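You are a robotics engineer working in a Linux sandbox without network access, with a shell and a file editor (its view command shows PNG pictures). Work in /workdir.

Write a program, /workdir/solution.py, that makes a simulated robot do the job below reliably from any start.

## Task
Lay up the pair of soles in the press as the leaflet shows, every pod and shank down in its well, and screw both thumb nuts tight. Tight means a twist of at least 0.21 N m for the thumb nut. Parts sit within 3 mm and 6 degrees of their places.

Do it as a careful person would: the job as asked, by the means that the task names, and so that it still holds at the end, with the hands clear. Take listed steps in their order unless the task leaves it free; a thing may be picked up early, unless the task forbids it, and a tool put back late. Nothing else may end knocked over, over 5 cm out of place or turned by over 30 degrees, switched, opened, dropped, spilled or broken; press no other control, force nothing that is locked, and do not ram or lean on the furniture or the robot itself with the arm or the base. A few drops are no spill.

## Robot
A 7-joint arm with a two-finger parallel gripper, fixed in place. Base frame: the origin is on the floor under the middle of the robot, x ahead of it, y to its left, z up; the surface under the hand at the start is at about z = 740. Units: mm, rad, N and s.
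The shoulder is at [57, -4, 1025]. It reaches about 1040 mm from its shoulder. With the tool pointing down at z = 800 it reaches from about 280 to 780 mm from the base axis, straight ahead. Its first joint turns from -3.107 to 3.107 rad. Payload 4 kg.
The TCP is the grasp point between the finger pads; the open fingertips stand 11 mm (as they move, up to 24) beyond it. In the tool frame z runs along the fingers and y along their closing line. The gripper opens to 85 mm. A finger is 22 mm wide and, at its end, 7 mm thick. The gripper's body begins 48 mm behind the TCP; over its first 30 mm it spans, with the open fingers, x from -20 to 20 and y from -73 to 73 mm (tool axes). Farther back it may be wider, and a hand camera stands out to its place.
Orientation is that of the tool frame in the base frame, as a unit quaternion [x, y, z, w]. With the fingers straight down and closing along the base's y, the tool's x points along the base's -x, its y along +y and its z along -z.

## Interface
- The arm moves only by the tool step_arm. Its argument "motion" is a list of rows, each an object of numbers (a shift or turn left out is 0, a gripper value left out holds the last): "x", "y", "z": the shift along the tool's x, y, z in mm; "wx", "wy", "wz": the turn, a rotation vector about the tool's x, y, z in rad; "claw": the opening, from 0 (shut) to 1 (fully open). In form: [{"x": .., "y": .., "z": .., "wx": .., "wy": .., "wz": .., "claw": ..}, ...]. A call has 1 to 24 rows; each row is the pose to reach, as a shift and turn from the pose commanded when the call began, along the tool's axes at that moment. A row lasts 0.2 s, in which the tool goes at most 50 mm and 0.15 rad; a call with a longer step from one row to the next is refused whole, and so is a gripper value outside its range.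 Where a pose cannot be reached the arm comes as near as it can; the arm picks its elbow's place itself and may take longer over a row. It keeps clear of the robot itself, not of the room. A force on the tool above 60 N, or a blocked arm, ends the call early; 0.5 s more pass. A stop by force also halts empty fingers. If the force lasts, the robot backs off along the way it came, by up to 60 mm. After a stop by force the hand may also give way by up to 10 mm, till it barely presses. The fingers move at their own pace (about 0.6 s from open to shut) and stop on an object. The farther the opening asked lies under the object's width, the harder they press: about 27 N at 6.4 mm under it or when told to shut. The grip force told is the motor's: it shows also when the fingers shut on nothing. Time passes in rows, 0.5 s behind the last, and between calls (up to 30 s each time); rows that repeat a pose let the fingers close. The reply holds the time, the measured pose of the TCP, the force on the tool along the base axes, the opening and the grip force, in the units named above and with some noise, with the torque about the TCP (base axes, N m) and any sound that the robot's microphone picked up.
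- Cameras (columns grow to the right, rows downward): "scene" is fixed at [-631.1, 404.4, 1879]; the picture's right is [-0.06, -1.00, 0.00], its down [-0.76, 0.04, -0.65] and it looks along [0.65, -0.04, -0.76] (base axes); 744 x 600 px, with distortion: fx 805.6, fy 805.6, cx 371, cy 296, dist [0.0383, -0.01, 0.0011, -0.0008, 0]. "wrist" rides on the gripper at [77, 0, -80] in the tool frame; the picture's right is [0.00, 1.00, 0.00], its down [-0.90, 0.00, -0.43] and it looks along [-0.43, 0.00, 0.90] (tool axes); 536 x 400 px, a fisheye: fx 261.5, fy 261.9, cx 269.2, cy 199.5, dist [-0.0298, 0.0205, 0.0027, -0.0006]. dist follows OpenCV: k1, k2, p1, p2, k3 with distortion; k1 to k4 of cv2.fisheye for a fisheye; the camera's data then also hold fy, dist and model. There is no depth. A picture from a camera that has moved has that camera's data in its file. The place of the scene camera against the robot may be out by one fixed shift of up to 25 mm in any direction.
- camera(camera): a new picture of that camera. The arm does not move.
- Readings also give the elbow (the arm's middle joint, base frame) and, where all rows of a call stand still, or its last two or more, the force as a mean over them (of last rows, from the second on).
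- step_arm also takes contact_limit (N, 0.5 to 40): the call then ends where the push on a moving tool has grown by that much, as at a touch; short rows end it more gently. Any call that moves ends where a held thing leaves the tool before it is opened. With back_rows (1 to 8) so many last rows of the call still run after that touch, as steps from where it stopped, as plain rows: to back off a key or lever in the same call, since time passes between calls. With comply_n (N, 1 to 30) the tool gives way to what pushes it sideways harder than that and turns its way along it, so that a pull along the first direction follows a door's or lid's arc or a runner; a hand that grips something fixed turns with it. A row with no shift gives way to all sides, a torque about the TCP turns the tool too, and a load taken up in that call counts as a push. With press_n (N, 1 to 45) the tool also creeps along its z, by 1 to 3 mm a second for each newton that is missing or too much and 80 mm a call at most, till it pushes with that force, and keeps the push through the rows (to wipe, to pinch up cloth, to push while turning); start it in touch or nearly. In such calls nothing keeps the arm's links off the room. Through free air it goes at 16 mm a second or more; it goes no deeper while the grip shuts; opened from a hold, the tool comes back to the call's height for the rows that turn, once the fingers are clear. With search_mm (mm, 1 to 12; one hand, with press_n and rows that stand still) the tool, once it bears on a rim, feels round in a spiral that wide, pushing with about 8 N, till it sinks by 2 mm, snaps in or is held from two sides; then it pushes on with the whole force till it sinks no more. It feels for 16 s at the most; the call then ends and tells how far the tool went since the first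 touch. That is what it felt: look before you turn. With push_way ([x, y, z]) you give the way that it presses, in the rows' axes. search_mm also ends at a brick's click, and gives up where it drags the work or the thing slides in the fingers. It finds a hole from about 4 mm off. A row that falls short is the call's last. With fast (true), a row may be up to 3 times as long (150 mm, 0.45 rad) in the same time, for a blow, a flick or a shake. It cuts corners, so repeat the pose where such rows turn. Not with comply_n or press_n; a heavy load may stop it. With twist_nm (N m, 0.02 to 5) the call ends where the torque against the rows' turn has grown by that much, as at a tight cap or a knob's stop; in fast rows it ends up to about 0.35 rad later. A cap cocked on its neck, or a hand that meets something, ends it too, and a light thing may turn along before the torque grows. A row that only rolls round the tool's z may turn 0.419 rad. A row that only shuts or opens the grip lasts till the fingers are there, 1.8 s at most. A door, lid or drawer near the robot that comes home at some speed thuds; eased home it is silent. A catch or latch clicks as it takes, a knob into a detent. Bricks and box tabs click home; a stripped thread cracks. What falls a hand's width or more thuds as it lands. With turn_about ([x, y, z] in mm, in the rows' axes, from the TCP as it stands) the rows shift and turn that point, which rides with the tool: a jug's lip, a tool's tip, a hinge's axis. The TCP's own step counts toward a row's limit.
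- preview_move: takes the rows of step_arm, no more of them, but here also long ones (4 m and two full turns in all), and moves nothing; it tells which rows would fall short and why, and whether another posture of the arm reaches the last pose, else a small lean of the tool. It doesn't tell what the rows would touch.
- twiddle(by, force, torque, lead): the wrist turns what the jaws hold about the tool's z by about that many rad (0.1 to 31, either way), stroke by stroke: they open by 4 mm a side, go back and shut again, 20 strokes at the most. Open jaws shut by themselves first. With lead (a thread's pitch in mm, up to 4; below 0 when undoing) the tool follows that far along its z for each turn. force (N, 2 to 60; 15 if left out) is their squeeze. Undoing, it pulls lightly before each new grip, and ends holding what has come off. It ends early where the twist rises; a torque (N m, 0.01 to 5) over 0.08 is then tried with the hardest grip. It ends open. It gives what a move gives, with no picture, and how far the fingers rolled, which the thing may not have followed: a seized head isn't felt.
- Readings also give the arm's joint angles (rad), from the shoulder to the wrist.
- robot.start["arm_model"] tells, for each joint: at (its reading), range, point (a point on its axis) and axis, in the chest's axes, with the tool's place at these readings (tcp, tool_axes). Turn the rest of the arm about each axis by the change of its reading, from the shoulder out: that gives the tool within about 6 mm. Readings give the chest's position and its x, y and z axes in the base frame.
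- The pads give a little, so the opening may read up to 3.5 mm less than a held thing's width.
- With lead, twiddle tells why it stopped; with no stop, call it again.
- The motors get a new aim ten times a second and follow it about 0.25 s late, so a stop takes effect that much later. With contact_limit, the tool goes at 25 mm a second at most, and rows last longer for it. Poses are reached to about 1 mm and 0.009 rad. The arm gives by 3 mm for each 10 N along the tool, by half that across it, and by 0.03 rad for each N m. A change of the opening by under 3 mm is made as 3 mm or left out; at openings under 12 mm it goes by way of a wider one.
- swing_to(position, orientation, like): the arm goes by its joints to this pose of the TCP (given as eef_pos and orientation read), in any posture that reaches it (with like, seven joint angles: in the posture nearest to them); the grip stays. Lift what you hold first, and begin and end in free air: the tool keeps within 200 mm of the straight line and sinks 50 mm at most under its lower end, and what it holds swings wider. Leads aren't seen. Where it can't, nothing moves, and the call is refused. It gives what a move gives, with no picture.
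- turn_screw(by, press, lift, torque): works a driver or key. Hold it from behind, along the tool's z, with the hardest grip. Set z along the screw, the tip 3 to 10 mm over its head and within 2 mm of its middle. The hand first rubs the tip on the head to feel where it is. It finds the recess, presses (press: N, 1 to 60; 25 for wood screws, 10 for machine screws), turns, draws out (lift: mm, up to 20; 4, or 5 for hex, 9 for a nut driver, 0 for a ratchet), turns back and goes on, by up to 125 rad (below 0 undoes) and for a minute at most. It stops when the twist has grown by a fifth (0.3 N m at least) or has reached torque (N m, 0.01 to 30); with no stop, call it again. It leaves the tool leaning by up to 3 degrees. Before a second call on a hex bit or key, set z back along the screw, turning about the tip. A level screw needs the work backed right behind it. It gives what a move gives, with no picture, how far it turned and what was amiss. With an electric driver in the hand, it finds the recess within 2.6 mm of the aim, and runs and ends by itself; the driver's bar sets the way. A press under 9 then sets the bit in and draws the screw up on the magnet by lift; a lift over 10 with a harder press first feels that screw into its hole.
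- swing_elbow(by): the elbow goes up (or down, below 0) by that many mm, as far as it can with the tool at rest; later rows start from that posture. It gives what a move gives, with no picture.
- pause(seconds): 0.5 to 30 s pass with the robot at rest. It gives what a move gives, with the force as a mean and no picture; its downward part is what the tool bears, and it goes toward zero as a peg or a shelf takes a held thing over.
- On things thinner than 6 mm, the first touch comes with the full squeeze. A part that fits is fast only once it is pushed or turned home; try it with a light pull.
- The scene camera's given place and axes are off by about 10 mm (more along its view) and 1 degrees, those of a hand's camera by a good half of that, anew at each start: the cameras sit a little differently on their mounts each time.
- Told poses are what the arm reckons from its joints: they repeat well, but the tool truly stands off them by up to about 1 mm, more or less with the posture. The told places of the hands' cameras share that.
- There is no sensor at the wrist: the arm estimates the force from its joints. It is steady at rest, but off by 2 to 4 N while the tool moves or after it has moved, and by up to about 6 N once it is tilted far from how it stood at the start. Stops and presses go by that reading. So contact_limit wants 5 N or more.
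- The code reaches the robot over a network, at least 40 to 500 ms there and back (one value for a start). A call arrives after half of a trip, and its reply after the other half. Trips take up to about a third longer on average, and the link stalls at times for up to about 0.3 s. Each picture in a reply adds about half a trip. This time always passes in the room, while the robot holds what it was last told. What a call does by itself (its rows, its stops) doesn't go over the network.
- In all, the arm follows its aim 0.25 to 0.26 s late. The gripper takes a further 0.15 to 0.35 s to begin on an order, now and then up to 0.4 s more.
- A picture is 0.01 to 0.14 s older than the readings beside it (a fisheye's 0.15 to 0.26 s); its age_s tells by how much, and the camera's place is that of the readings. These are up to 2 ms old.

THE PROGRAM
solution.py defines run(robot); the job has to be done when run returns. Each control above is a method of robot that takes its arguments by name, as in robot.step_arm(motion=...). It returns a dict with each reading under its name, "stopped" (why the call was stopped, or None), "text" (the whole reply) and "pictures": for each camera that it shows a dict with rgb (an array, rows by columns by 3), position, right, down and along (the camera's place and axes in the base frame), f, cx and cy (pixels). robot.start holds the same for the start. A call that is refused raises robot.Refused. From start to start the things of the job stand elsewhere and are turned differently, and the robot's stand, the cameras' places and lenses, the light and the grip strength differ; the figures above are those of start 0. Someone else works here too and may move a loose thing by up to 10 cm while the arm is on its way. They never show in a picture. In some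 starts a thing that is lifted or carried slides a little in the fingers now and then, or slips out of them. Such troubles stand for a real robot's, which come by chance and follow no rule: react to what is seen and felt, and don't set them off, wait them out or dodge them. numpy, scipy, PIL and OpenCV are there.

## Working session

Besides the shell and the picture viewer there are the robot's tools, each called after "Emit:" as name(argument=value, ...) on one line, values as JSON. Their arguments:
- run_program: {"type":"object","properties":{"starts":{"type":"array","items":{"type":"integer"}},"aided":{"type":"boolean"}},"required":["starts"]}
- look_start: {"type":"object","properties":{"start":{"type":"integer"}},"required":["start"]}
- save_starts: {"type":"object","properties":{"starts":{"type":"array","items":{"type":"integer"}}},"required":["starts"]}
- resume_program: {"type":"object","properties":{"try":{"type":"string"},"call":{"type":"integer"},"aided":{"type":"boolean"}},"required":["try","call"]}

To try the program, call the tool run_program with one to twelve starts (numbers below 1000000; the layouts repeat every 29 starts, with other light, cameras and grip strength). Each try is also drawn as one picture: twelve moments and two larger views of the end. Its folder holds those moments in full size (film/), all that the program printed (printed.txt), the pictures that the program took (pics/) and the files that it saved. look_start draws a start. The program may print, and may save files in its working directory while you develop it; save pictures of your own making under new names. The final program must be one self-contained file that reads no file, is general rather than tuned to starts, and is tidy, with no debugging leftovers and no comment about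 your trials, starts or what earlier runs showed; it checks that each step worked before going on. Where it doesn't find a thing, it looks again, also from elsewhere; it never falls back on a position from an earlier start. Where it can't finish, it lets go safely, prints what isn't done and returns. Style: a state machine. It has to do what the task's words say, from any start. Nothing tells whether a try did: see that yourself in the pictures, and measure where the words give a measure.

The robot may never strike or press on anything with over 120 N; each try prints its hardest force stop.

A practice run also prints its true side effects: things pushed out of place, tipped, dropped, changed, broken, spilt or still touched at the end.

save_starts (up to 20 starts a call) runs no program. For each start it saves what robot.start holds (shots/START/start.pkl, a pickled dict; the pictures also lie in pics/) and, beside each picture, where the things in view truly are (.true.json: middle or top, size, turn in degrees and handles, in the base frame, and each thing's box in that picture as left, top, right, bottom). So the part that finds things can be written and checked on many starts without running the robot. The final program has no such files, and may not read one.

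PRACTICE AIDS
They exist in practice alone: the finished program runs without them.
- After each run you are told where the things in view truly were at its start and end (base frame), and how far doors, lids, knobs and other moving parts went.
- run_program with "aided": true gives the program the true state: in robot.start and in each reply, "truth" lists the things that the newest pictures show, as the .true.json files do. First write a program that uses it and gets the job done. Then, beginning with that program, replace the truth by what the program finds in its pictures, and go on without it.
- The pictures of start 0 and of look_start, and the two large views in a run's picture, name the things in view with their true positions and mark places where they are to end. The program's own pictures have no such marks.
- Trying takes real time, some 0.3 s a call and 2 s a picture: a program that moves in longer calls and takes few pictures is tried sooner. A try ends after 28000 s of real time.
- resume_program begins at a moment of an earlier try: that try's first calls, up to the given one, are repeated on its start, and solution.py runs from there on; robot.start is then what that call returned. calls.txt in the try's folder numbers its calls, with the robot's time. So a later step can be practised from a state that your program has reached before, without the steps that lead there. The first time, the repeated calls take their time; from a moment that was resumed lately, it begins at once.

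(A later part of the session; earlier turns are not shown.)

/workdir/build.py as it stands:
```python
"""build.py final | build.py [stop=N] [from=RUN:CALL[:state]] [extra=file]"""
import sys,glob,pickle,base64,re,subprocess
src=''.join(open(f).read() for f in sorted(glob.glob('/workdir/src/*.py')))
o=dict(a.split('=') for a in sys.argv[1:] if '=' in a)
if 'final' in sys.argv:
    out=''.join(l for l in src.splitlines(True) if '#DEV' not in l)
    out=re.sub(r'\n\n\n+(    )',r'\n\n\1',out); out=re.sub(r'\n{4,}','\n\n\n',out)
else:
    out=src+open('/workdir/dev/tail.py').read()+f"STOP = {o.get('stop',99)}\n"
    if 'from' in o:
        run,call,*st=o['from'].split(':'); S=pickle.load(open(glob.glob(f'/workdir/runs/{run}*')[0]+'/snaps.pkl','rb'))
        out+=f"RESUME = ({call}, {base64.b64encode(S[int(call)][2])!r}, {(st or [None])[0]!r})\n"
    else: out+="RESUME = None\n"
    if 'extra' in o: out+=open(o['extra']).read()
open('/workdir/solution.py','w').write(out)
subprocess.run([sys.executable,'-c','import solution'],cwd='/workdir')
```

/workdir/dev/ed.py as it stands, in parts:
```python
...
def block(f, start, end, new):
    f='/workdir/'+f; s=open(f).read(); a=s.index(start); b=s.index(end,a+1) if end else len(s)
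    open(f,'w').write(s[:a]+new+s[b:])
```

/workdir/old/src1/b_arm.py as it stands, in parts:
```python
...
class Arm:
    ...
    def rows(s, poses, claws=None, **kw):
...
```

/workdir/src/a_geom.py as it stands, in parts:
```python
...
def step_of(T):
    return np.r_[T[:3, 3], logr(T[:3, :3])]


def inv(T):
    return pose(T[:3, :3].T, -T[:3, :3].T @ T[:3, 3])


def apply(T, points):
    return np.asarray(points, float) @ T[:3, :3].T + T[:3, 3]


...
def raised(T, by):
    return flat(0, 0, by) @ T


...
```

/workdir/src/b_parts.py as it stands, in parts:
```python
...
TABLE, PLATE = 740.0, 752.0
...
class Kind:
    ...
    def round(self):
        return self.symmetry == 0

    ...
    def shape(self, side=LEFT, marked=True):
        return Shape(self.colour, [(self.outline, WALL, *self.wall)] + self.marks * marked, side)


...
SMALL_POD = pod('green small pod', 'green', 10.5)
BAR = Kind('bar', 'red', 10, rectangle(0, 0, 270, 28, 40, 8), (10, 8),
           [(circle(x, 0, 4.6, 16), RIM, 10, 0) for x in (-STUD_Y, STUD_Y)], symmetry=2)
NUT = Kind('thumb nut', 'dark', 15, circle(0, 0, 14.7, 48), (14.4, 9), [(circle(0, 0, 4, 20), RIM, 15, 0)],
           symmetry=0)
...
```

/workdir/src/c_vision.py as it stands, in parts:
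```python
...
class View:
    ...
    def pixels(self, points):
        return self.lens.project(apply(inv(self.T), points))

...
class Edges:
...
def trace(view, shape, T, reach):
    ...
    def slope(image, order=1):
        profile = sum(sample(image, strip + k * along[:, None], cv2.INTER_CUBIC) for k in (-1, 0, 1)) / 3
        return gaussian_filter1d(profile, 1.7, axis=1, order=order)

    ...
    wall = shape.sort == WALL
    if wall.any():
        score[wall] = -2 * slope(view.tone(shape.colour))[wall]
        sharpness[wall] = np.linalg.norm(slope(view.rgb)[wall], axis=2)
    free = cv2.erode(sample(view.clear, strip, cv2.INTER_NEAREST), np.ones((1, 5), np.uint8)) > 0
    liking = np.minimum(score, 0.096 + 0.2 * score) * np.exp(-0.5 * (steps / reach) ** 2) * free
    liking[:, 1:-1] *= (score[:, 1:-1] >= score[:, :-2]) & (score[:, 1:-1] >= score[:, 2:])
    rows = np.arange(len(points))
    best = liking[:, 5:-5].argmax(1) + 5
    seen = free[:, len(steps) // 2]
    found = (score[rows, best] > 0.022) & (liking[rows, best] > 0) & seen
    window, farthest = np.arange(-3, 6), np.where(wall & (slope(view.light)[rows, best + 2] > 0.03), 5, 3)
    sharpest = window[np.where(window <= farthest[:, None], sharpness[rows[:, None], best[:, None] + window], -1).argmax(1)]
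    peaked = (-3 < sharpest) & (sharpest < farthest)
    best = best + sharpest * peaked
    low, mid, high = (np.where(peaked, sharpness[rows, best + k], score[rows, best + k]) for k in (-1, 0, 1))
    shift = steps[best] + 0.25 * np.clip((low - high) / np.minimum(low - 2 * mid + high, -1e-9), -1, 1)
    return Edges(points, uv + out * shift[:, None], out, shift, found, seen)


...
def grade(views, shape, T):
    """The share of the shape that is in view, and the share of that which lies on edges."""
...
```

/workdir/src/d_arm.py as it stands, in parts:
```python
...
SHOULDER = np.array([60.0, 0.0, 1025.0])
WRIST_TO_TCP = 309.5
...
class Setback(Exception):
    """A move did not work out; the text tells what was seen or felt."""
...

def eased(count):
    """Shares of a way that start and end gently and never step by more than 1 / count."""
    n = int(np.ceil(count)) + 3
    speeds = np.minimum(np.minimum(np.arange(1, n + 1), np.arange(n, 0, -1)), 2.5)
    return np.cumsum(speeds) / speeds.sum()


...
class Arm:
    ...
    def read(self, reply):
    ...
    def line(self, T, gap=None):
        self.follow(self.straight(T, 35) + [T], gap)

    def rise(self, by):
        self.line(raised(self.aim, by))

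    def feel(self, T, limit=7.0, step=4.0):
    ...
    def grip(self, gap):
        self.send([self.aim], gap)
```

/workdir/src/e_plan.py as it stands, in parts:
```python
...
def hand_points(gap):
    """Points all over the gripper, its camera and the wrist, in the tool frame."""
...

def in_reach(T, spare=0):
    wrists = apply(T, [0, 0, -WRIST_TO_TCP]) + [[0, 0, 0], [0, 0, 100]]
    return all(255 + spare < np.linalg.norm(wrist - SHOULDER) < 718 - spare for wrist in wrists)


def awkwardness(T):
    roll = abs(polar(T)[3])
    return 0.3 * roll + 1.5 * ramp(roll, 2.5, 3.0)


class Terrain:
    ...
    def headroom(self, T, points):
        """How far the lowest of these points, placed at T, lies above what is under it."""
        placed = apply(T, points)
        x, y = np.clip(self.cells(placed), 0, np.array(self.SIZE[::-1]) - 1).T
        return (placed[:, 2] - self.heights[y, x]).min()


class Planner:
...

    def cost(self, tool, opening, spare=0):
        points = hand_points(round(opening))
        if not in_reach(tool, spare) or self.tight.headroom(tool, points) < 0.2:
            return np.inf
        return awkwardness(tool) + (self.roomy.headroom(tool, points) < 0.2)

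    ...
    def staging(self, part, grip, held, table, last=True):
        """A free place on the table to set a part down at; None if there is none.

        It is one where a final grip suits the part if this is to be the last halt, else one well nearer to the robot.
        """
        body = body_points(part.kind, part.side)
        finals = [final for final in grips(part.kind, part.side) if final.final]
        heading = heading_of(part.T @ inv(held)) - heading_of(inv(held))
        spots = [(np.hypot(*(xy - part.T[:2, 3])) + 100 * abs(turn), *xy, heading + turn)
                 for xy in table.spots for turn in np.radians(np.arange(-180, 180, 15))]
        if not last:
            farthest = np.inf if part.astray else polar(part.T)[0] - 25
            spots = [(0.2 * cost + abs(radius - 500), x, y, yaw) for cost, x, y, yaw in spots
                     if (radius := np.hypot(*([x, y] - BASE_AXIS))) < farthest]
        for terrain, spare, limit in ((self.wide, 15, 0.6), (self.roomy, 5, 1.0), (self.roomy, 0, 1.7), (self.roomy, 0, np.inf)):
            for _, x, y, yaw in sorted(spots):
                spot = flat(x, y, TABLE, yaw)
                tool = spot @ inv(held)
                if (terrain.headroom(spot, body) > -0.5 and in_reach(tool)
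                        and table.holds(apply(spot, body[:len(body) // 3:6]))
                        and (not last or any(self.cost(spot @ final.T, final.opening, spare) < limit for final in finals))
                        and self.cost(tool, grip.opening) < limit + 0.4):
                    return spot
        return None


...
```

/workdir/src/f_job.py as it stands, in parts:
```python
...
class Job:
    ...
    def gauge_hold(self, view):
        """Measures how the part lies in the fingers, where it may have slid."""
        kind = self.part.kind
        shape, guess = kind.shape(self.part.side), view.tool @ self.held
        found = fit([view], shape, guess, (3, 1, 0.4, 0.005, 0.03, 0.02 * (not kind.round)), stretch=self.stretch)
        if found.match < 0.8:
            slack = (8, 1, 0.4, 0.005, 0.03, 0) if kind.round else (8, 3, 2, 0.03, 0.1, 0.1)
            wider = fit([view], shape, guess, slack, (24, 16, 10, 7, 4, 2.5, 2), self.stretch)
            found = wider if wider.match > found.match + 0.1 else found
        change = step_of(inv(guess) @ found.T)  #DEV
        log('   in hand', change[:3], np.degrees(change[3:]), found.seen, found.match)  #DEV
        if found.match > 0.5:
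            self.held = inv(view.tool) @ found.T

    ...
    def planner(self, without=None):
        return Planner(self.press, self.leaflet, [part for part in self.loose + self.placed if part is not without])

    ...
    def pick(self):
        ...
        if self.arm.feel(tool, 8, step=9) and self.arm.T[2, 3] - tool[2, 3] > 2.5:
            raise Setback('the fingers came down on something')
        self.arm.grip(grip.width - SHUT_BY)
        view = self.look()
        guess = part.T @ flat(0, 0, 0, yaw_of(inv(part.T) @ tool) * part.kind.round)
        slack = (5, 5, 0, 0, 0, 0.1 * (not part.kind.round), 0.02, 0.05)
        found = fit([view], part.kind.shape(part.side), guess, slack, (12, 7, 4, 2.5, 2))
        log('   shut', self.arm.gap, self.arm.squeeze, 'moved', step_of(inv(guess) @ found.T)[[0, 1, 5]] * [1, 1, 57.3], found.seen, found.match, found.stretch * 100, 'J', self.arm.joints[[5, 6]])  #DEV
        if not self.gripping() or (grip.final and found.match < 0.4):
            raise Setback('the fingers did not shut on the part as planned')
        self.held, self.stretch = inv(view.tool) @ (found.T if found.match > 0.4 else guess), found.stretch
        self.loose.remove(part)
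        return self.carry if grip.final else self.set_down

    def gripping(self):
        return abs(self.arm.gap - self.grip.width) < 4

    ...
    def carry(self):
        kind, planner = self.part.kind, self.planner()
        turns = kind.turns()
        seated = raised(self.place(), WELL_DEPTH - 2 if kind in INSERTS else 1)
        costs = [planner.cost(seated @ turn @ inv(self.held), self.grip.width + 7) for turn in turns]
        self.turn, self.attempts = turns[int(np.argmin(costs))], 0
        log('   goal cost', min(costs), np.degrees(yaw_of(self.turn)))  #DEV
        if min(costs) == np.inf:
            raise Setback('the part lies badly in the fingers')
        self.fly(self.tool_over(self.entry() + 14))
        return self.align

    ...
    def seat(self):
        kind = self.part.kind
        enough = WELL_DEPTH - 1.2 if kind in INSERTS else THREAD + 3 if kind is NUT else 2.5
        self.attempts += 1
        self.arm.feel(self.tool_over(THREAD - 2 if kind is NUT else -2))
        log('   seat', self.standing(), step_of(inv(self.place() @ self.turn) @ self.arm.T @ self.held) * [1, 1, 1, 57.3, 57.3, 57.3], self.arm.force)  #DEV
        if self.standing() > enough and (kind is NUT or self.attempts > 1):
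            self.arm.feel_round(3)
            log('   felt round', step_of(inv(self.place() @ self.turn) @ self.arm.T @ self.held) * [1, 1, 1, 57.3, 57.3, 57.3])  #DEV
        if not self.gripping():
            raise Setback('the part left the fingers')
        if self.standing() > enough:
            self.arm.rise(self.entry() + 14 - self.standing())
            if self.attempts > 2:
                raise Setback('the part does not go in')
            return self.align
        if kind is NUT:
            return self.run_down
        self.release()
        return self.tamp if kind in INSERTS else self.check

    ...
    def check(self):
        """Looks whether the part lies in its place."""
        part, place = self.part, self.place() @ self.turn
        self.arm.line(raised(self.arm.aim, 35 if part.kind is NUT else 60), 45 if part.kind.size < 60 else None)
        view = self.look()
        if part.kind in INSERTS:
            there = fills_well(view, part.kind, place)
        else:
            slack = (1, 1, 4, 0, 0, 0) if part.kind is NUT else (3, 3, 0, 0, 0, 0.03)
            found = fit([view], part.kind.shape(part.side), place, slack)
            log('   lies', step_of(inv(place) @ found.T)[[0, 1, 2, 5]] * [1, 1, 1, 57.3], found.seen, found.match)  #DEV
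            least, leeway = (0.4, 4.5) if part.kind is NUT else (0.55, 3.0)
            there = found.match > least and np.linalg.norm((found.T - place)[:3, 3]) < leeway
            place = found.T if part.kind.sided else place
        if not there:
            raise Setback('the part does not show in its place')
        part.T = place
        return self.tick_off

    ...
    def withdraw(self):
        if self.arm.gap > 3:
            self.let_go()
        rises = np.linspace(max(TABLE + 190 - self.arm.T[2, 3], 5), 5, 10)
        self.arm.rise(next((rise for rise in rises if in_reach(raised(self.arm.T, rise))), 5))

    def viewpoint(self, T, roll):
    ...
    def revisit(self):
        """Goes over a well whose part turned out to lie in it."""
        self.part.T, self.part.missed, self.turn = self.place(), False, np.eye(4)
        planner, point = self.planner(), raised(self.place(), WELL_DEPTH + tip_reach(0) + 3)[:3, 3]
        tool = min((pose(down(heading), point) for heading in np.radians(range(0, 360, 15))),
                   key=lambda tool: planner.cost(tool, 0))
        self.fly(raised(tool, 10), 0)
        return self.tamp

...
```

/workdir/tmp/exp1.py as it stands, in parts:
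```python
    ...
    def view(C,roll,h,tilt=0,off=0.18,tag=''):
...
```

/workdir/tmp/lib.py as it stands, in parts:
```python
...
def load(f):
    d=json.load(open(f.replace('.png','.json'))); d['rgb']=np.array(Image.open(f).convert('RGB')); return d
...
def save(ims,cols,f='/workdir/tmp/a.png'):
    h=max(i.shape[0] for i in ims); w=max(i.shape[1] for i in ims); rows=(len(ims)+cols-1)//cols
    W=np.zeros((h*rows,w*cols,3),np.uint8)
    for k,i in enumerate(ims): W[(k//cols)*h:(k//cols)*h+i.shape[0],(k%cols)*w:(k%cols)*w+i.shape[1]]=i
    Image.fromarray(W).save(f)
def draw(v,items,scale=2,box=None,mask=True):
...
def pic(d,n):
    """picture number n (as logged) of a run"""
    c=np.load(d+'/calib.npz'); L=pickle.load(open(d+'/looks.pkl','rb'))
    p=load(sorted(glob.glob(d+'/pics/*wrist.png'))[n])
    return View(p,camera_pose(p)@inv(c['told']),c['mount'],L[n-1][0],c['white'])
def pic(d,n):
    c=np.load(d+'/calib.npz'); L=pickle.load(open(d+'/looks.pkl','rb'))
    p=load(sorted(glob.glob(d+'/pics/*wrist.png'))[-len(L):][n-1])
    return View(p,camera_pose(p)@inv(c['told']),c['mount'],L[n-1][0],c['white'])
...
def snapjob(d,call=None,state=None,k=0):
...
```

```bash
cd /workdir && python - <<'E'
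from dev.ed import *
sub('src/e_plan.py','''def in_reach(T, spare=0):
    wrists = apply(T, [0, 0, -WRIST_TO_TCP]) + [[0, 0, 0], [0, 0, 100]]
''','''def in_reach(T, spare=0, rise=0):
    """Whether the arm gets to this pose, and to one so much higher, with so much to spare."""
    wrists = apply(T, [0, 0, -WRIST_TO_TCP]) + [[0, 0, 0], [0, 0, rise]]
''',
'''    def cost(self, tool, opening, spare=0):
        points = hand_points(round(opening))
        if not in_reach(tool, spare) or''','''    def cost(self, tool, opening, spare=0, rise=100):
        points = hand_points(round(opening))
        if not in_reach(tool, spare, rise) or''',
"terrain.headroom(spot, body) > -0.5 and in_reach(tool)","terrain.headroom(spot, body) > -0.5 and in_reach(tool, rise=100)")
sub('src/f_job.py',
"planner.cost(seated @ turn @ inv(self.held), self.grip.width + 7)","planner.cost(seated @ turn @ inv(self.held), self.grip.width + 7, rise=30)",
"key=lambda tool: planner.cost(tool, 0))","key=lambda tool: planner.cost(tool, 0, rise=30))",
'''        if not self.gripping() or (grip.final and found.match < 0.4):
            raise Setback('the fingers did not shut on the part as planned')
        self.held, self.stretch = inv(view.tool) @ (found.T if found.match > 0.4 else guess), found.stretch
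''','''        if not self.gripping() or (grip.final and not part.kind.round and found.match < 0.4):
            raise Setback('the fingers did not shut on the part as planned')
        self.held, self.stretch = inv(view.tool) @ found.T, found.stretch
        if found.match < (0.7 if part.kind.round else 0.4):
            self.held, self.stretch = inv(view.tool) @ guess, np.zeros(2)
            self.held[1, 3] = inv(grip.T)[1, 3]
''',
"        if found.match > 0.5:\n            self.held =","        if found.match > (0.65 if kind.round else 0.5):\n            self.held =",
"(kind is NUT or self.attempts > 1)","(kind in (BAR, NUT) or self.attempts > 1)",
'''        self.arm.line(raised(self.arm.aim, 35 if part.kind is NUT else 60), 45 if part.kind.size < 60 else None)
''','''        self.arm.rise(35 if part.kind is NUT else 60, 45 if part.kind.size < 60 else None)
''',
'''        rises = np.linspace(max(TABLE + 190 - self.arm.T[2, 3], 5), 5, 10)
        self.arm.rise(next((rise for rise in rises if in_reach(raised(self.arm.T, rise))), 5))
''','''        self.arm.rise(max(TABLE + 190 - self.arm.T[2, 3], 5))
''')
block('src/e_plan.py','def in_reach','def awkwardness','')
sub('src/d_arm.py','''def eased(count):''','''def in_reach(T, spare=0, rise=0):
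    """Whether the arm gets to this pose, and to one so much higher, with so much to spare."""
    wrists = apply(T, [0, 0, -WRIST_TO_TCP]) + [[0, 0, 0], [0, 0, rise]]
    return all(255 + spare < np.linalg.norm(wrist - SHOULDER) < 718 - spare for wrist in wrists)


def eased(count):''',
'''    def rise(self, by):
        self.line(raised(self.aim, by))
''','''    def rise(self, by, gap=None):
        """Goes straight up by so much, or as far as the arm reaches."""
        poses = [raised(self.aim, height) for height in np.linspace(by, min(by, 20), 10)]
        self.line(next((T for T in poses if in_reach(T, -4)), poses[-1]), gap)
''')
E
grep -n "in_reach" src/*.py; python build.py
```

```text
src/d_arm.py:28:def in_reach(T, spare=0, rise=0):
src/d_arm.py:140:        self.line(next((T for T in poses if in_reach(T, -4)), poses[-1]), gap)
src/e_plan.py:131:        if not in_reach(tool, spare, rise) or self.tight.headroom(tool, points) < 0.2:
src/e_plan.py:163:                if (terrain.headroom(spot, body) > -0.5 and in_reach(tool, rise=100)
src/e_plan.py:218:        if cost < least and (x is None or all(in_reach(from_polar(*stop)) for stop in stops[2:-2:2])):
```

```bash
cd /workdir && cat > tmp/t19.py <<'E'
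exec(open('/workdir/tmp/lib.py').read())
ims=[]
for d,n in (('028_start36',89),('028_start48',84),('028_start41',85),('028_start44',84),('028_start45',81)):
    d='runs/'+d; S=pickle.load(open(d+'/snaps.pkl','rb')); v=pic(d,n)
    js=[snapjob(d,c) for c,s in S.items() if s[0]=='align' and 'green' in s[1]]
    j=min(js,key=lambda j:np.linalg.norm(j.arm.T[:3,3]-v.tool[:3,3]))
    g=v.tool@j.held; sh=SMALL_POD.shape(); u=v.pixels(apply(g,[[0,0,10]]))[0]; box=(u[0]-35,u[1]-35,u[0]+35,u[1]+35)
    print(grade([v],sh,g),j.held[:3,3]); j.gauge_hold(v); print(j.held[:3,3])
    ims+=[draw(v,[],4,box,False),draw(v,[(sh,g)],4,box,False),draw(v,[(sh,v.tool@j.held)],4,box,False)]
save(ims[0::3]+ims[1::3]+ims[2::3],5)
E
sed -i 's/(0.65 if kind.round else 0.5)/0.5/' src/f_job.py; python tmp/t19.py
```

```text
(np.float64(0.8333333333333334), np.float64(0.45454545454545453)) [-0.388  0.207 28.787]
   in hand [ 1.174 -0.048  0.003] [0.002 0.571 0.   ] 0.8452380952380952 0.5217391304347826
[ 0.785  0.256 28.789]
(np.float64(0.8571428571428571), np.float64(0.4583333333333333)) [ 0.692 -0.045 28.184]
   in hand [ 1.279 -0.32  -0.04 ] [0.008 0.39  0.   ] 0.8571428571428571 0.5416666666666666
[ 1.971  0.275 28.225]
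(np.float64(0.8333333333333334), np.float64(0.6363636363636364)) [-0.546  0.496 28.593]
   in hand [1.117 0.196 0.013] [-0.003  0.26  -0.   ] 0.8452380952380952 0.5217391304347826
[ 0.572  0.304 28.578]
(np.float64(0.8452380952380952), np.float64(0.5774647887323944)) [-0.637 -0.005 28.085]
   in hand [ 0.069  0.072 -0.007] [-0.008 -0.374  0.   ] 0.8452380952380952 0.5652173913043478
[-0.568 -0.078 28.092]
(np.float64(0.8452380952380952), np.float64(0.6086956521739131)) [-1.048  0.102 27.808]
   in hand [ 0.81  -0.907  0.007] [0.011 0.257 0.   ] 0.8452380952380952 0.5652173913043478
[-0.239  1.011 27.802]
```

View /workdir/tmp/a.png

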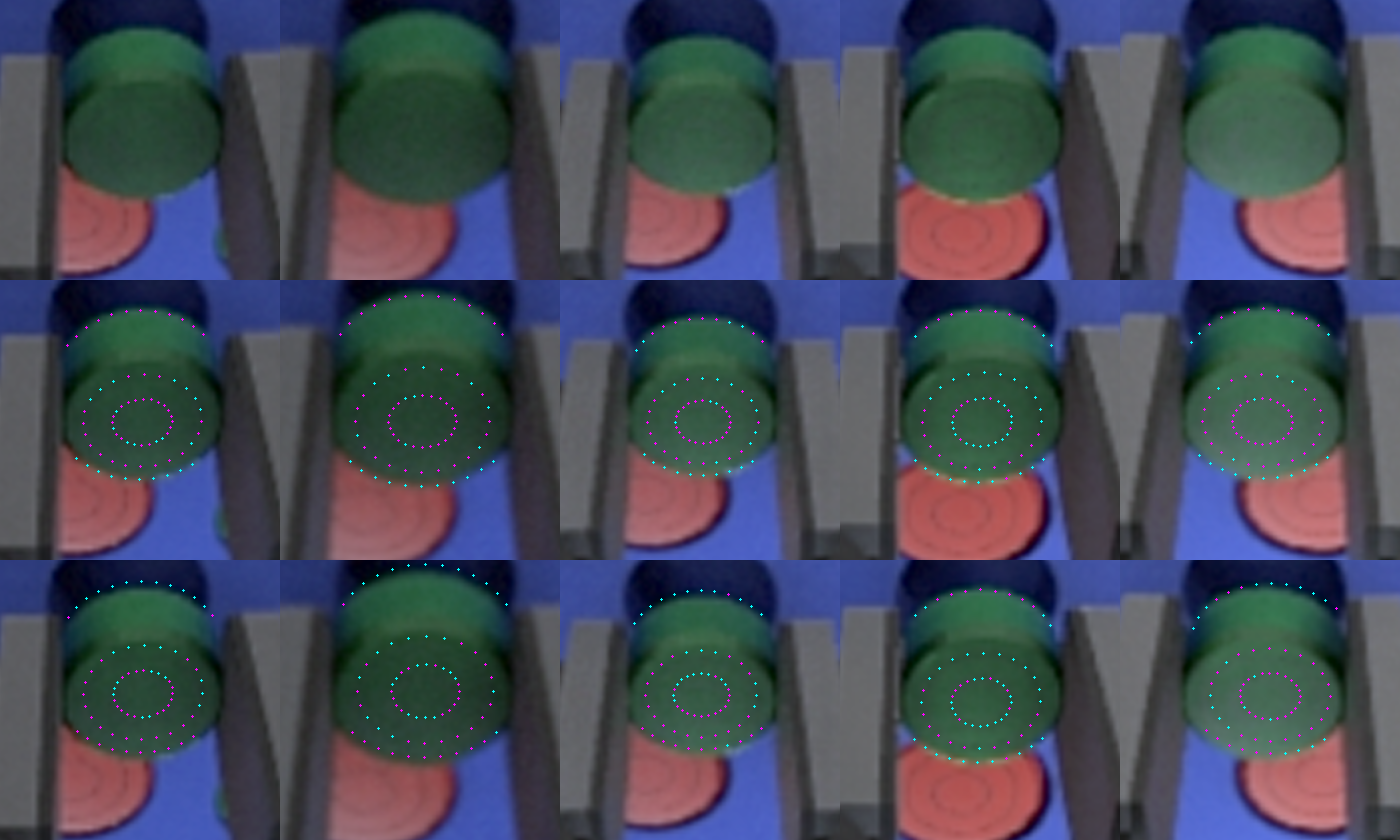

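```bash
cd /workdir && cat > tmp/t20.py <<'E'
# regression: in-hand fits of all align states
exec(open('/workdir/tmp/lib.py').read())
out={}
for d in sys.argv[1:]:
    d='runs/'+d; S=pickle.load(open(d+'/snaps.pkl','rb')); L=pickle.load(open(d+'/looks.pkl','rb'))
    for c,s in S.items():
        if s[0]!='align': continue
        j=snapjob(d,c); n=1+int(np.argmin([np.linalg.norm(step_of(inv(j.arm.T)@l[1])*[1,1,1,100,100,100])+abs(l[0]-j.arm.gap) for l in L])); v=pic(d,n)
        log=lambda *a:None
        h=j.held.copy(); j.gauge_hold(v); g=grade([v],j.part.kind.shape(j.part.side),v.tool@j.held@np.diag([*(1+j.stretch),1,1]))
        out.setdefault(j.part.kind.name,[]).append((round(float(np.linalg.norm((j.held-h)[:3,3])),1),round(float(g[1]),2)))
for k,v in out.items(): print(k,' '.join('%.1f/%.2f'%x for x in v))
E
python tmp/t20.py 028_start36 028_start48 028_start41 028_start45
python - <<'E'
from dev.ed import *
sub('src/c_vision.py','''    window, farthest = np.arange(-3, 6), np.where(wall & (slope(view.light)[rows, best + 2] > 0.03), 5, 3)
    sharpest = window[np.where(window <= farthest[:, None], sharpness[rows[:, None], best[:, None] + window], -1).argmax(1)]
    peaked = (-3 < sharpest) & (sharpest < farthest)
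''','''    brightening, window = slope(view.light), np.arange(-6, 6)
    nearest = np.where(wall & (brightening[rows, best - 2] < -0.03), -6, -3)
    farthest = np.where(wall & (brightening[rows, best + 2] > 0.03), 5, 3)
    allowed = (nearest[:, None] <= window) & (window <= farthest[:, None])
    sharpest = window[np.where(allowed, sharpness[rows[:, None], best[:, None] + window], -1).argmax(1)]
    peaked = (nearest < sharpest) & (sharpest < farthest)
''',"best = liking[:, 5:-5].argmax(1) + 5","best = liking[:, 6:-6].argmax(1) + 6")
E
echo; python tmp/t20.py 028_start36 028_start48 028_start41 028_start45
```

```text
outsole 0.1/0.95 0.1/1.00 0.1/0.96 5.1/0.97 0.1/0.98 0.1/0.96 0.9/0.97 0.1/0.96
midsole 0.0/0.96 0.0/0.98 0.1/0.95 3.1/0.99 0.0/1.00 0.1/0.99 0.0/0.99 0.2/0.98
shank 0.1/1.00 0.1/0.96 0.2/0.98 0.4/0.98 0.2/0.98 0.2/1.00 0.0/1.00 0.2/1.00
yellow heel pod 0.2/0.96 0.1/0.96 0.1/0.92 0.2/0.92 0.1/0.97 0.1/0.95 0.1/0.96 0.1/0.96
red ball pod 0.1/0.75 0.1/0.92 0.4/0.71 0.0/0.88 0.1/0.83 0.1/0.71 0.2/0.74 0.2/0.83 0.1/0.75
green small pod 0.1/0.95 0.3/0.95 0.1/0.71 1.2/0.52 0.4/0.76 0.0/0.96 0.1/0.85 1.3/0.54 0.2/0.86 1.5/0.95 0.1/0.62 1.1/0.52 0.1/0.85 0.1/0.91 1.2/0.57 0.1/0.61
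press board 0.2/0.94 0.2/0.82 0.4/0.99 0.2/0.97 0.3/0.95 0.3/0.77 0.1/0.92 0.2/0.84
bar 0.4/1.00 1.0/0.98 0.2/1.00 0.3/1.00 0.1/0.98
thumb nut 0.1/0.98 0.1/0.98 0.1/0.96 0.1/0.97 0.1/0.98 0.1/1.00 0.2/0.91 0.1/0.98

outsole 0.1/0.95 0.1/1.00 0.1/0.96 5.1/0.97 0.1/0.98 0.1/0.96 0.9/0.97 0.1/0.96
midsole 0.0/0.98 0.0/0.98 0.1/0.95 3.1/0.99 0.0/1.00 0.1/0.99 0.0/0.99 0.2/0.99
shank 0.1/1.00 0.1/0.98 0.2/0.98 0.1/0.96 0.2/0.98 0.2/0.96 0.0/1.00 0.2/1.00
yellow heel pod 0.2/0.97 0.1/0.97 0.1/0.96 0.2/0.97 0.2/0.99 0.1/0.97 0.2/0.97 0.2/1.00
red ball pod 0.1/1.00 0.2/0.95 0.5/0.88 0.1/0.96 0.1/0.91 0.2/0.88 0.2/0.88 0.1/0.96 0.1/0.96
green small pod 0.1/1.00 0.3/0.95 0.1/0.91 0.2/0.91 0.4/0.95 0.0/0.96 0.1/0.92 0.3/0.83 0.2/1.00 1.5/0.95 0.1/0.96 0.2/0.95 0.1/1.00 0.1/0.96 0.1/1.00 0.1/1.00
press board 0.2/0.96 0.2/0.82 0.4/0.97 0.2/0.97 0.3/0.95 0.3/0.77 0.1/0.92 0.2/0.85
bar 0.4/1.00 1.0/0.98 0.2/1.00 0.3/1.00 0.0/0.98
thumb nut 0.1/0.98 0.1/0.98 0.1/0.96 0.1/0.97 0.1/0.98 0.1/1.00 0.2/0.91 0.1/0.98
```

```bash
cd /workdir && python build.py
```

```text
(no output)
```

Emit:
run_program(starts=[49,50,52,53,55,57,67,33])

```text
start 49: the program ran to its end; ended at 1316 s after 420 calls; force stops 0; side effects: none; picture: runs/029_start49/film.png
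truly, at the start (base frame, mm): left outsole middle [621.0, 300.0, 744.0], turned -84.0 degrees; left midsole middle [492.0, -239.0, 748.0], turned -98.0 degrees; left press board middle [610.0, 522.0, 752.0], turned -89.0 degrees; yellow heel pod middle [400.0, 477.0, 745.0], turned 151.0 degrees; red ball pod middle [418.0, 545.0, 745.0], turned 129.0 degrees; green small pod middle [446.0, 607.0, 745.0], turned -128.0 degrees; green small pod middle [540.0, 640.0, 745.0], turned 37.0 degrees; white arch shank middle [396.0, 389.0, 745.0], turned -113.0 degrees; right outsole middle [653.0, -115.0, 744.0], turned -93.0 degrees; right midsole middle [594.0, 410.0, 748.0], turned -89.0 degrees; right press board middle [719.0, -361.0, 752.0], turned 94.0 degrees; yellow heel pod middle [357.0, 34.0, 745.0], turned 91.0 degrees; red ball pod middle [448.0, -393.0, 745.0], turned -161.0 degrees; green small pod middle [410.0, -341.0, 745.0], turned -31.0 degrees; green small pod middle [539.0, -319.0, 745.0], turned -94.0 degrees; white arch shank middle [457.0, -135.0, 745.0], turned -86.0 degrees
truly, at the end (base frame, mm): left outsole middle [604.0, 150.0, 756.0], turned -91.0 degrees; left midsole middle [604.0, 151.0, 768.0], turned -90.0 degrees; left press board middle [604.0, 151.0, 789.0], turned -90.0 degrees; right outsole middle [603.0, 40.0, 756.0], turned -89.0 degrees; right midsole middle [603.0, 40.0, 768.0], turned -90.0 degrees; right press board middle [604.0, 40.0, 789.0], turned -90.0 degrees; red clamp bar middle [596.0, 95.0, 807.0], turned -90.0 degrees; thumb nut middle [596.0, 214.0, 819.0], turned -45.0 degrees; thumb nut middle [596.0, -24.0, 819.0], turned -136.0 degrees; leaflet middle [894.0, 107.0, 873.0], turned -89.0 degrees
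Done: the soles are laid up and both nuts are tight.

start 50: the program ran to its end; ended at 1299 s after 416 calls; force stops 0; side effects: none; picture: runs/029_start50/film.png
truly, at the start (base frame, mm): left outsole middle [474.0, 338.0, 744.0], turned -105.0 degrees; left midsole middle [473.0, -174.0, 748.0], turned -91.0 degrees; left press board middle [546.0, 637.0, 752.0], turned -3.0 degrees; yellow heel pod middle [272.0, 423.0, 745.0], turned -146.0 degrees; red ball pod middle [441.0, 553.0, 745.0], turned -47.0 degrees; green small pod middle [347.0, 615.0, 745.0], turned -121.0 degrees; green small pod middle [354.0, 570.0, 745.0], turned -158.0 degrees; white arch shank middle [345.0, 471.0, 745.0], turned -68.0 degrees; right outsole middle [534.0, -67.0, 744.0], turned -86.0 degrees; right midsole middle [523.0, 470.0, 748.0], turned -91.0 degrees; right press board middle [547.0, -347.0, 752.0], turned 169.0 degrees; yellow heel pod middle [317.0, -151.0, 745.0], turned -105.0 degrees; red ball pod middle [359.0, -313.0, 745.0], turned 59.0 degrees; green small pod middle [385.0, -381.0, 745.0], turned 179.0 degrees; green small pod middle [399.0, -253.0, 745.0], turned -130.0 degrees; white arch shank middle [291.0, -382.0, 745.0], turned -18.0 degrees
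truly, at the end (base frame, mm): left outsole middle [504.0, 201.0, 756.0], turned -90.0 degrees; left midsole middle [504.0, 201.0, 768.0], turned -90.0 degrees; left press board middle [505.0, 200.0, 789.0], turned -90.0 degrees; right outsole middle [504.0, 91.0, 756.0], turned -90.0 degrees; right midsole middle [504.0, 91.0, 768.0], turned -90.0 degrees; right press board middle [504.0, 90.0, 789.0], turned -90.0 degrees; red clamp bar middle [496.0, 144.0, 807.0], turned -90.0 degrees; thumb nut middle [496.0, 26.0, 819.0], turned -130.0 degrees; thumb nut middle [496.0, 264.0, 819.0], turned 40.0 degrees; leaflet middle [792.0, 112.0, 873.0], turned -79.0 degrees
Done: the soles are laid up and both nuts are tight.

start 52: the program ran to its end; ended at 674 s after 205 calls; force stops 0; side effects: none; picture: runs/029_start52/film.png
truly, at the start (base frame, mm): left outsole middle [566.0, 301.0, 744.0], turned -95.0 degrees; left midsole middle [581.0, -216.0, 748.0], turned -92.0 degrees; left press board middle [610.0, 526.0, 752.0], turned -89.0 degrees; yellow heel pod middle [363.0, 450.0, 745.0], turned -34.0 degrees; red ball pod middle [440.0, 543.0, 745.0], turned -116.0 degrees; green small pod middle [493.0, 634.0, 745.0], turned 173.0 degrees; green small pod middle [402.0, 384.0, 745.0], turned -119.0 degrees; white arch shank middle [417.0, 158.0, 745.0], turned 172.0 degrees; right outsole middle [531.0, -109.0, 744.0], turned -96.0 degrees; right midsole middle [541.0, 414.0, 748.0], turned -86.0 degrees; right press board middle [669.0, -355.0, 752.0], turned -75.0 degrees; yellow heel pod middle [479.0, -303.0, 745.0], turned 7.0 degrees; red ball pod middle [331.0, -197.0, 745.0], turned 86.0 degrees; green small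 pod middle [382.0, -119.0, 745.0], turned -134.0 degrees; green small pod middle [507.0, -429.0, 745.0], turned -138.0 degrees; white arch shank middle [395.0, -285.0, 745.0], turned 155.0 degrees
truly, at the end (base frame, mm): left outsole middle [555.0, 150.0, 756.0], turned -90.0 degrees; left midsole middle [554.0, 151.0, 768.0], turned -90.0 degrees; left press board middle [610.0, 526.0, 752.0], turned -89.0 degrees; yellow heel pod middle [363.0, 450.0, 745.0], turned -34.0 degrees; red ball pod middle [440.0, 543.0, 745.0], turned -116.0 degrees; green small pod middle [402.0, 384.0, 745.0], turned -119.0 degrees; white arch shank middle [417.0, 158.0, 745.0], turned 172.0 degrees; right outsole middle [554.0, 41.0, 756.0], turned -90.0 degrees; right midsole middle [554.0, 41.0, 768.0], turned -90.0 degrees; right press board middle [669.0, -355.0, 752.0], turned -75.0 degrees; yellow heel pod middle [479.0, -303.0, 745.0], turned 7.0 degrees; red ball pod middle [331.0, -197.0, 745.0], turned 86.0 degrees; green small pod middle [382.0, -119.0, 745.0], turned -134.0 degrees; green small pod middle [507.0, -429.0, 745.0], turned -138.0 degrees; white arch shank middle [542.0, 157.0, 772.0], turned -90.0 degrees; red clamp bar middle [349.0, 106.0, 745.0], turned 99.0 degrees
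Stopped, as the hand cannot get at it. Not done: shank (right), yellow heel pod (left), yellow heel pod (right), red ball pod (left), red ball pod (right), green small pod (left), green small pod (right), green small pod (left), green small pod (right), press board (left), press board (right), bar, thumb nut (left), thumb nut (right), tightening the nuts.

start 53: the program ran to its end; ended at 1188 s after 409 calls; force stops 0; side effects: none; picture: runs/029_start53/film.png
truly, at the start (base frame, mm): left outsole middle [563.0, 205.0, 744.0], turned -83.0 degrees; left midsole middle [560.0, -324.0, 748.0], turned -91.0 degrees; left press board middle [550.0, 413.0, 752.0], turned -89.0 degrees; yellow heel pod middle [339.0, 304.0, 745.0], turned -16.0 degrees; red ball pod middle [354.0, 376.0, 745.0], turned -24.0 degrees; green small pod middle [378.0, 482.0, 745.0], turned -46.0 degrees; green small pod middle [458.0, 507.0, 745.0], turned -154.0 degrees; white arch shank middle [513.0, 508.0, 745.0], turned -21.0 degrees; right outsole middle [562.0, -209.0, 744.0], turned -95.0 degrees; right midsole middle [560.0, 314.0, 748.0], turned -89.0 degrees; right press board middle [589.0, -493.0, 752.0], turned 148.0 degrees; yellow heel pod middle [401.0, -322.0, 745.0], turned -111.0 degrees; red ball pod middle [444.0, -400.0, 745.0], turned 176.0 degrees; green small pod middle [374.0, -190.0, 745.0], turned 56.0 degrees; green small pod middle [361.0, -531.0, 745.0], turned 82.0 degrees; white arch shank middle [376.0, -394.0, 745.0], turned 179.0 degrees
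truly, at the end (base frame, mm): left outsole middle [554.0, 51.0, 756.0], turned -90.0 degrees; left midsole middle [555.0, 51.0, 768.0], turned -90.0 degrees; left press board middle [554.0, 50.0, 789.0], turned -90.0 degrees; right outsole middle [554.0, -60.0, 756.0], turned -90.0 degrees; right midsole middle [554.0, -60.0, 768.0], turned -90.0 degrees; right press board middle [553.0, -60.0, 789.0], turned -90.0 degrees; red clamp bar middle [546.0, -5.0, 807.0], turned -90.0 degrees; thumb nut middle [546.0, 114.0, 819.0], turned 55.0 degrees; thumb nut middle [546.0, -124.0, 819.0], turned 60.0 degrees; leaflet middle [868.0, -74.0, 873.0], turned -90.0 degrees
Done: the soles are laid up and both nuts are tight.

start 55: the program ran to its end; ended at 1292 s after 550 calls; force stops 1, the hardest at 60 N; side effects: none; picture: runs/029_start55/film.png
truly, at the start (base frame, mm): left outsole middle [274.0, 495.0, 744.0], turned 139.0 degrees; left midsole middle [673.0, 164.0, 748.0], turned -39.0 degrees; left press board middle [130.0, 717.0, 752.0], turned 169.0 degrees; yellow heel pod middle [150.0, 397.0, 745.0], turned 142.0 degrees; red ball pod middle [79.0, 548.0, 745.0], turned -133.0 degrees; green small pod middle [125.0, 464.0, 745.0], turned 120.0 degrees; green small pod middle [212.0, 302.0, 745.0], turned 28.0 degrees; white arch shank middle [61.0, 465.0, 745.0], turned 61.0 degrees; right outsole middle [575.0, 222.0, 744.0], turned -48.0 degrees; right midsole middle [231.0, 599.0, 748.0], turned -46.0 degrees; right press board middle [762.0, -6.0, 752.0], turned -172.0 degrees; yellow heel pod middle [471.0, 40.0, 745.0], turned -58.0 degrees; red ball pod middle [639.0, -136.0, 745.0], turned 14.0 degrees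; green small pod middle [438.0, 150.0, 745.0], turned 50.0 degrees; green small pod middle [500.0, -12.0, 745.0], turned -112.0 degrees; white arch shank middle [592.0, -24.0, 745.0], turned -137.0 degrees
truly, at the end (base frame, mm): left outsole middle [391.0, 392.0, 756.0], turned -45.0 degrees; left midsole middle [391.0, 392.0, 768.0], turned -45.0 degrees; left press board middle [393.0, 392.0, 789.0], turned -45.0 degrees; right outsole middle [469.0, 315.0, 756.0], turned -45.0 degrees; right midsole middle [469.0, 315.0, 768.0], turned -45.0 degrees; right press board middle [469.0, 314.0, 789.0], turned -45.0 degrees; red clamp bar middle [425.0, 346.0, 807.0], turned -45.0 degrees; thumb nut middle [341.0, 431.0, 820.0], turned 74.0 degrees; thumb nut middle [543.0, 58.0, 747.0], turned -79.0 degrees; leaflet middle [737.0, 476.0, 873.0], turned -49.0 degrees
Stopped, as stopped in row 5: the held thing left the tool; the commanded pose is now the measured one. Not done: thumb nut (left), thumb nut (right), tightening the nuts.

start 57: the program ran to its end; ended at 1325 s after 488 calls; force stops 0; side effects: none; picture: runs/029_start57/film.png
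truly, at the start (base frame, mm): left outsole middle [606.0, 311.0, 744.0], turned -86.0 degrees; left midsole middle [655.0, -220.0, 748.0], turned -90.0 degrees; left press board middle [699.0, 512.0, 752.0], turned -89.0 degrees; yellow heel pod middle [503.0, 515.0, 745.0], turned 155.0 degrees; red ball pod middle [445.0, 480.0, 745.0], turned -12.0 degrees; green small pod middle [697.0, 599.0, 745.0], turned -135.0 degrees; green small pod middle [537.0, 647.0, 745.0], turned -38.0 degrees; white arch shank middle [457.0, 405.0, 745.0], turned -57.0 degrees; right outsole middle [639.0, -110.0, 744.0], turned -97.0 degrees; right midsole middle [660.0, 414.0, 748.0], turned -89.0 degrees; right press board middle [692.0, -376.0, 752.0], turned -121.0 degrees; yellow heel pod middle [452.0, -172.0, 745.0], turned -112.0 degrees; red ball pod middle [495.0, -113.0, 745.0], turned 86.0 degrees; green small pod middle [494.0, -236.0, 745.0], turned 151.0 degrees; green small pod middle [544.0, -338.0, 745.0], turned 23.0 degrees; white arch shank middle [479.0, -363.0, 745.0], turned 6.0 degrees
truly, at the end (base frame, mm): left outsole middle [654.0, 150.0, 756.0], turned -90.0 degrees; left midsole middle [655.0, 150.0, 768.0], turned -90.0 degrees; left press board middle [654.0, 150.0, 789.0], turned -90.0 degrees; right outsole middle [654.0, 40.0, 756.0], turned -90.0 degrees; right midsole middle [654.0, 40.0, 768.0], turned -90.0 degrees; right press board middle [654.0, 40.0, 789.0], turned -90.0 degrees; red clamp bar middle [647.0, 94.0, 807.0], turned -90.0 degrees; thumb nut middle [646.0, 214.0, 819.0], turned 115.0 degrees; thumb nut middle [646.0, -24.0, 819.0], turned 91.0 degrees; leaflet middle [922.0, -24.0, 873.0], turned -100.0 degrees
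Done: the soles are laid up and both nuts are tight.

start 67: the program ran to its end; ended at 1231 s after 464 calls; force stops 0; side effects: none; picture: runs/029_start67/film.png
truly, at the start (base frame, mm): left outsole middle [388.0, 615.0, 744.0], turned 139.0 degrees; left midsole middle [720.0, 217.0, 748.0], turned -43.0 degrees; left press board middle [154.0, 790.0, 752.0], turned -161.0 degrees; yellow heel pod middle [168.0, 564.0, 745.0], turned -78.0 degrees; red ball pod middle [277.0, 506.0, 745.0], turned 19.0 degrees; green small pod middle [102.0, 639.0, 745.0], turned -92.0 degrees; green small pod middle [211.0, 462.0, 745.0], turned -82.0 degrees; white arch shank middle [82.0, 543.0, 745.0], turned 62.0 degrees; right outsole middle [655.0, 294.0, 744.0], turned -43.0 degrees; right midsole middle [306.0, 687.0, 748.0], turned -40.0 degrees; right press board middle [957.0, 209.0, 752.0], turned 103.0 degrees; yellow heel pod middle [508.0, 94.0, 745.0], turned -158.0 degrees; red ball pod middle [770.0, -29.0, 745.0], turned -47.0 degrees; green small pod middle [479.0, 250.0, 745.0], turned 43.0 degrees; green small pod middle [658.0, 47.0, 745.0], turned -79.0 degrees; white arch shank middle [730.0, 33.0, 745.0], turned -113.0 degrees
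truly, at the end (base frame, mm): left outsole middle [463.0, 463.0, 756.0], turned -45.0 degrees; left midsole middle [462.0, 464.0, 768.0], turned -45.0 degrees; left press board middle [462.0, 461.0, 789.0], turned -45.0 degrees; right outsole middle [540.0, 385.0, 756.0], turned -45.0 degrees; right midsole middle [540.0, 386.0, 768.0], turned -45.0 degrees; right press board middle [541.0, 385.0, 789.0], turned -45.0 degrees; red clamp bar middle [495.0, 418.0, 807.0], turned -45.0 degrees; thumb nut middle [411.0, 502.0, 819.0], turned -149.0 degrees; thumb nut middle [580.0, 334.0, 819.0], turned -81.0 degrees; leaflet middle [772.0, 580.0, 873.0], turned -39.0 degrees
Done: the soles are laid up and both nuts are tight.

start 33: the program ran to its end; ended at 1246 s after 418 calls; force stops 0; side effects: none; picture: runs/029_start33/film.png
truly, at the start (base frame, mm): left outsole middle [498.0, 346.0, 744.0], turned -87.0 degrees; left midsole middle [616.0, -203.0, 748.0], turned -74.0 degrees; left press board middle [598.0, 634.0, 752.0], turned 68.0 degrees; yellow heel pod middle [383.0, 656.0, 745.0], turned -171.0 degrees; red ball pod middle [429.0, 590.0, 745.0], turned 19.0 degrees; green small pod middle [321.0, 145.0, 745.0], turned -93.0 degrees; green small pod middle [345.0, 349.0, 745.0], turned -87.0 degrees; white arch shank middle [367.0, 494.0, 745.0], turned -3.0 degrees; right outsole middle [556.0, -69.0, 744.0], turned -89.0 degrees; right midsole middle [504.0, 482.0, 748.0], turned -96.0 degrees; right press board middle [516.0, -397.0, 752.0], turned 136.0 degrees; yellow heel pod middle [342.0, -108.0, 745.0], turned -79.0 degrees; red ball pod middle [349.0, -314.0, 745.0], turned 73.0 degrees; green small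 pod middle [416.0, 36.0, 745.0], turned -73.0 degrees; green small pod middle [409.0, -253.0, 745.0], turned -89.0 degrees; white arch shank middle [392.0, -181.0, 745.0], turned -63.0 degrees
truly, at the end (base frame, mm): left outsole middle [554.0, 200.0, 756.0], turned -90.0 degrees; left midsole middle [554.0, 200.0, 768.0], turned -90.0 degrees; left press board middle [554.0, 200.0, 789.0], turned -90.0 degrees; right outsole middle [555.0, 90.0, 756.0], turned -90.0 degrees; right midsole middle [554.0, 90.0, 768.0], turned -90.0 degrees; right press board middle [555.0, 89.0, 789.0], turned -90.0 degrees; red clamp bar middle [547.0, 145.0, 807.0], turned -90.0 degrees; thumb nut middle [546.0, 26.0, 819.0], turned -155.0 degrees; thumb nut middle [546.0, 264.0, 819.0], turned -71.0 degrees; leaflet middle [830.0, 118.0, 873.0], turned -92.0 degrees
Done: the soles are laid up and both nuts are tight.
```

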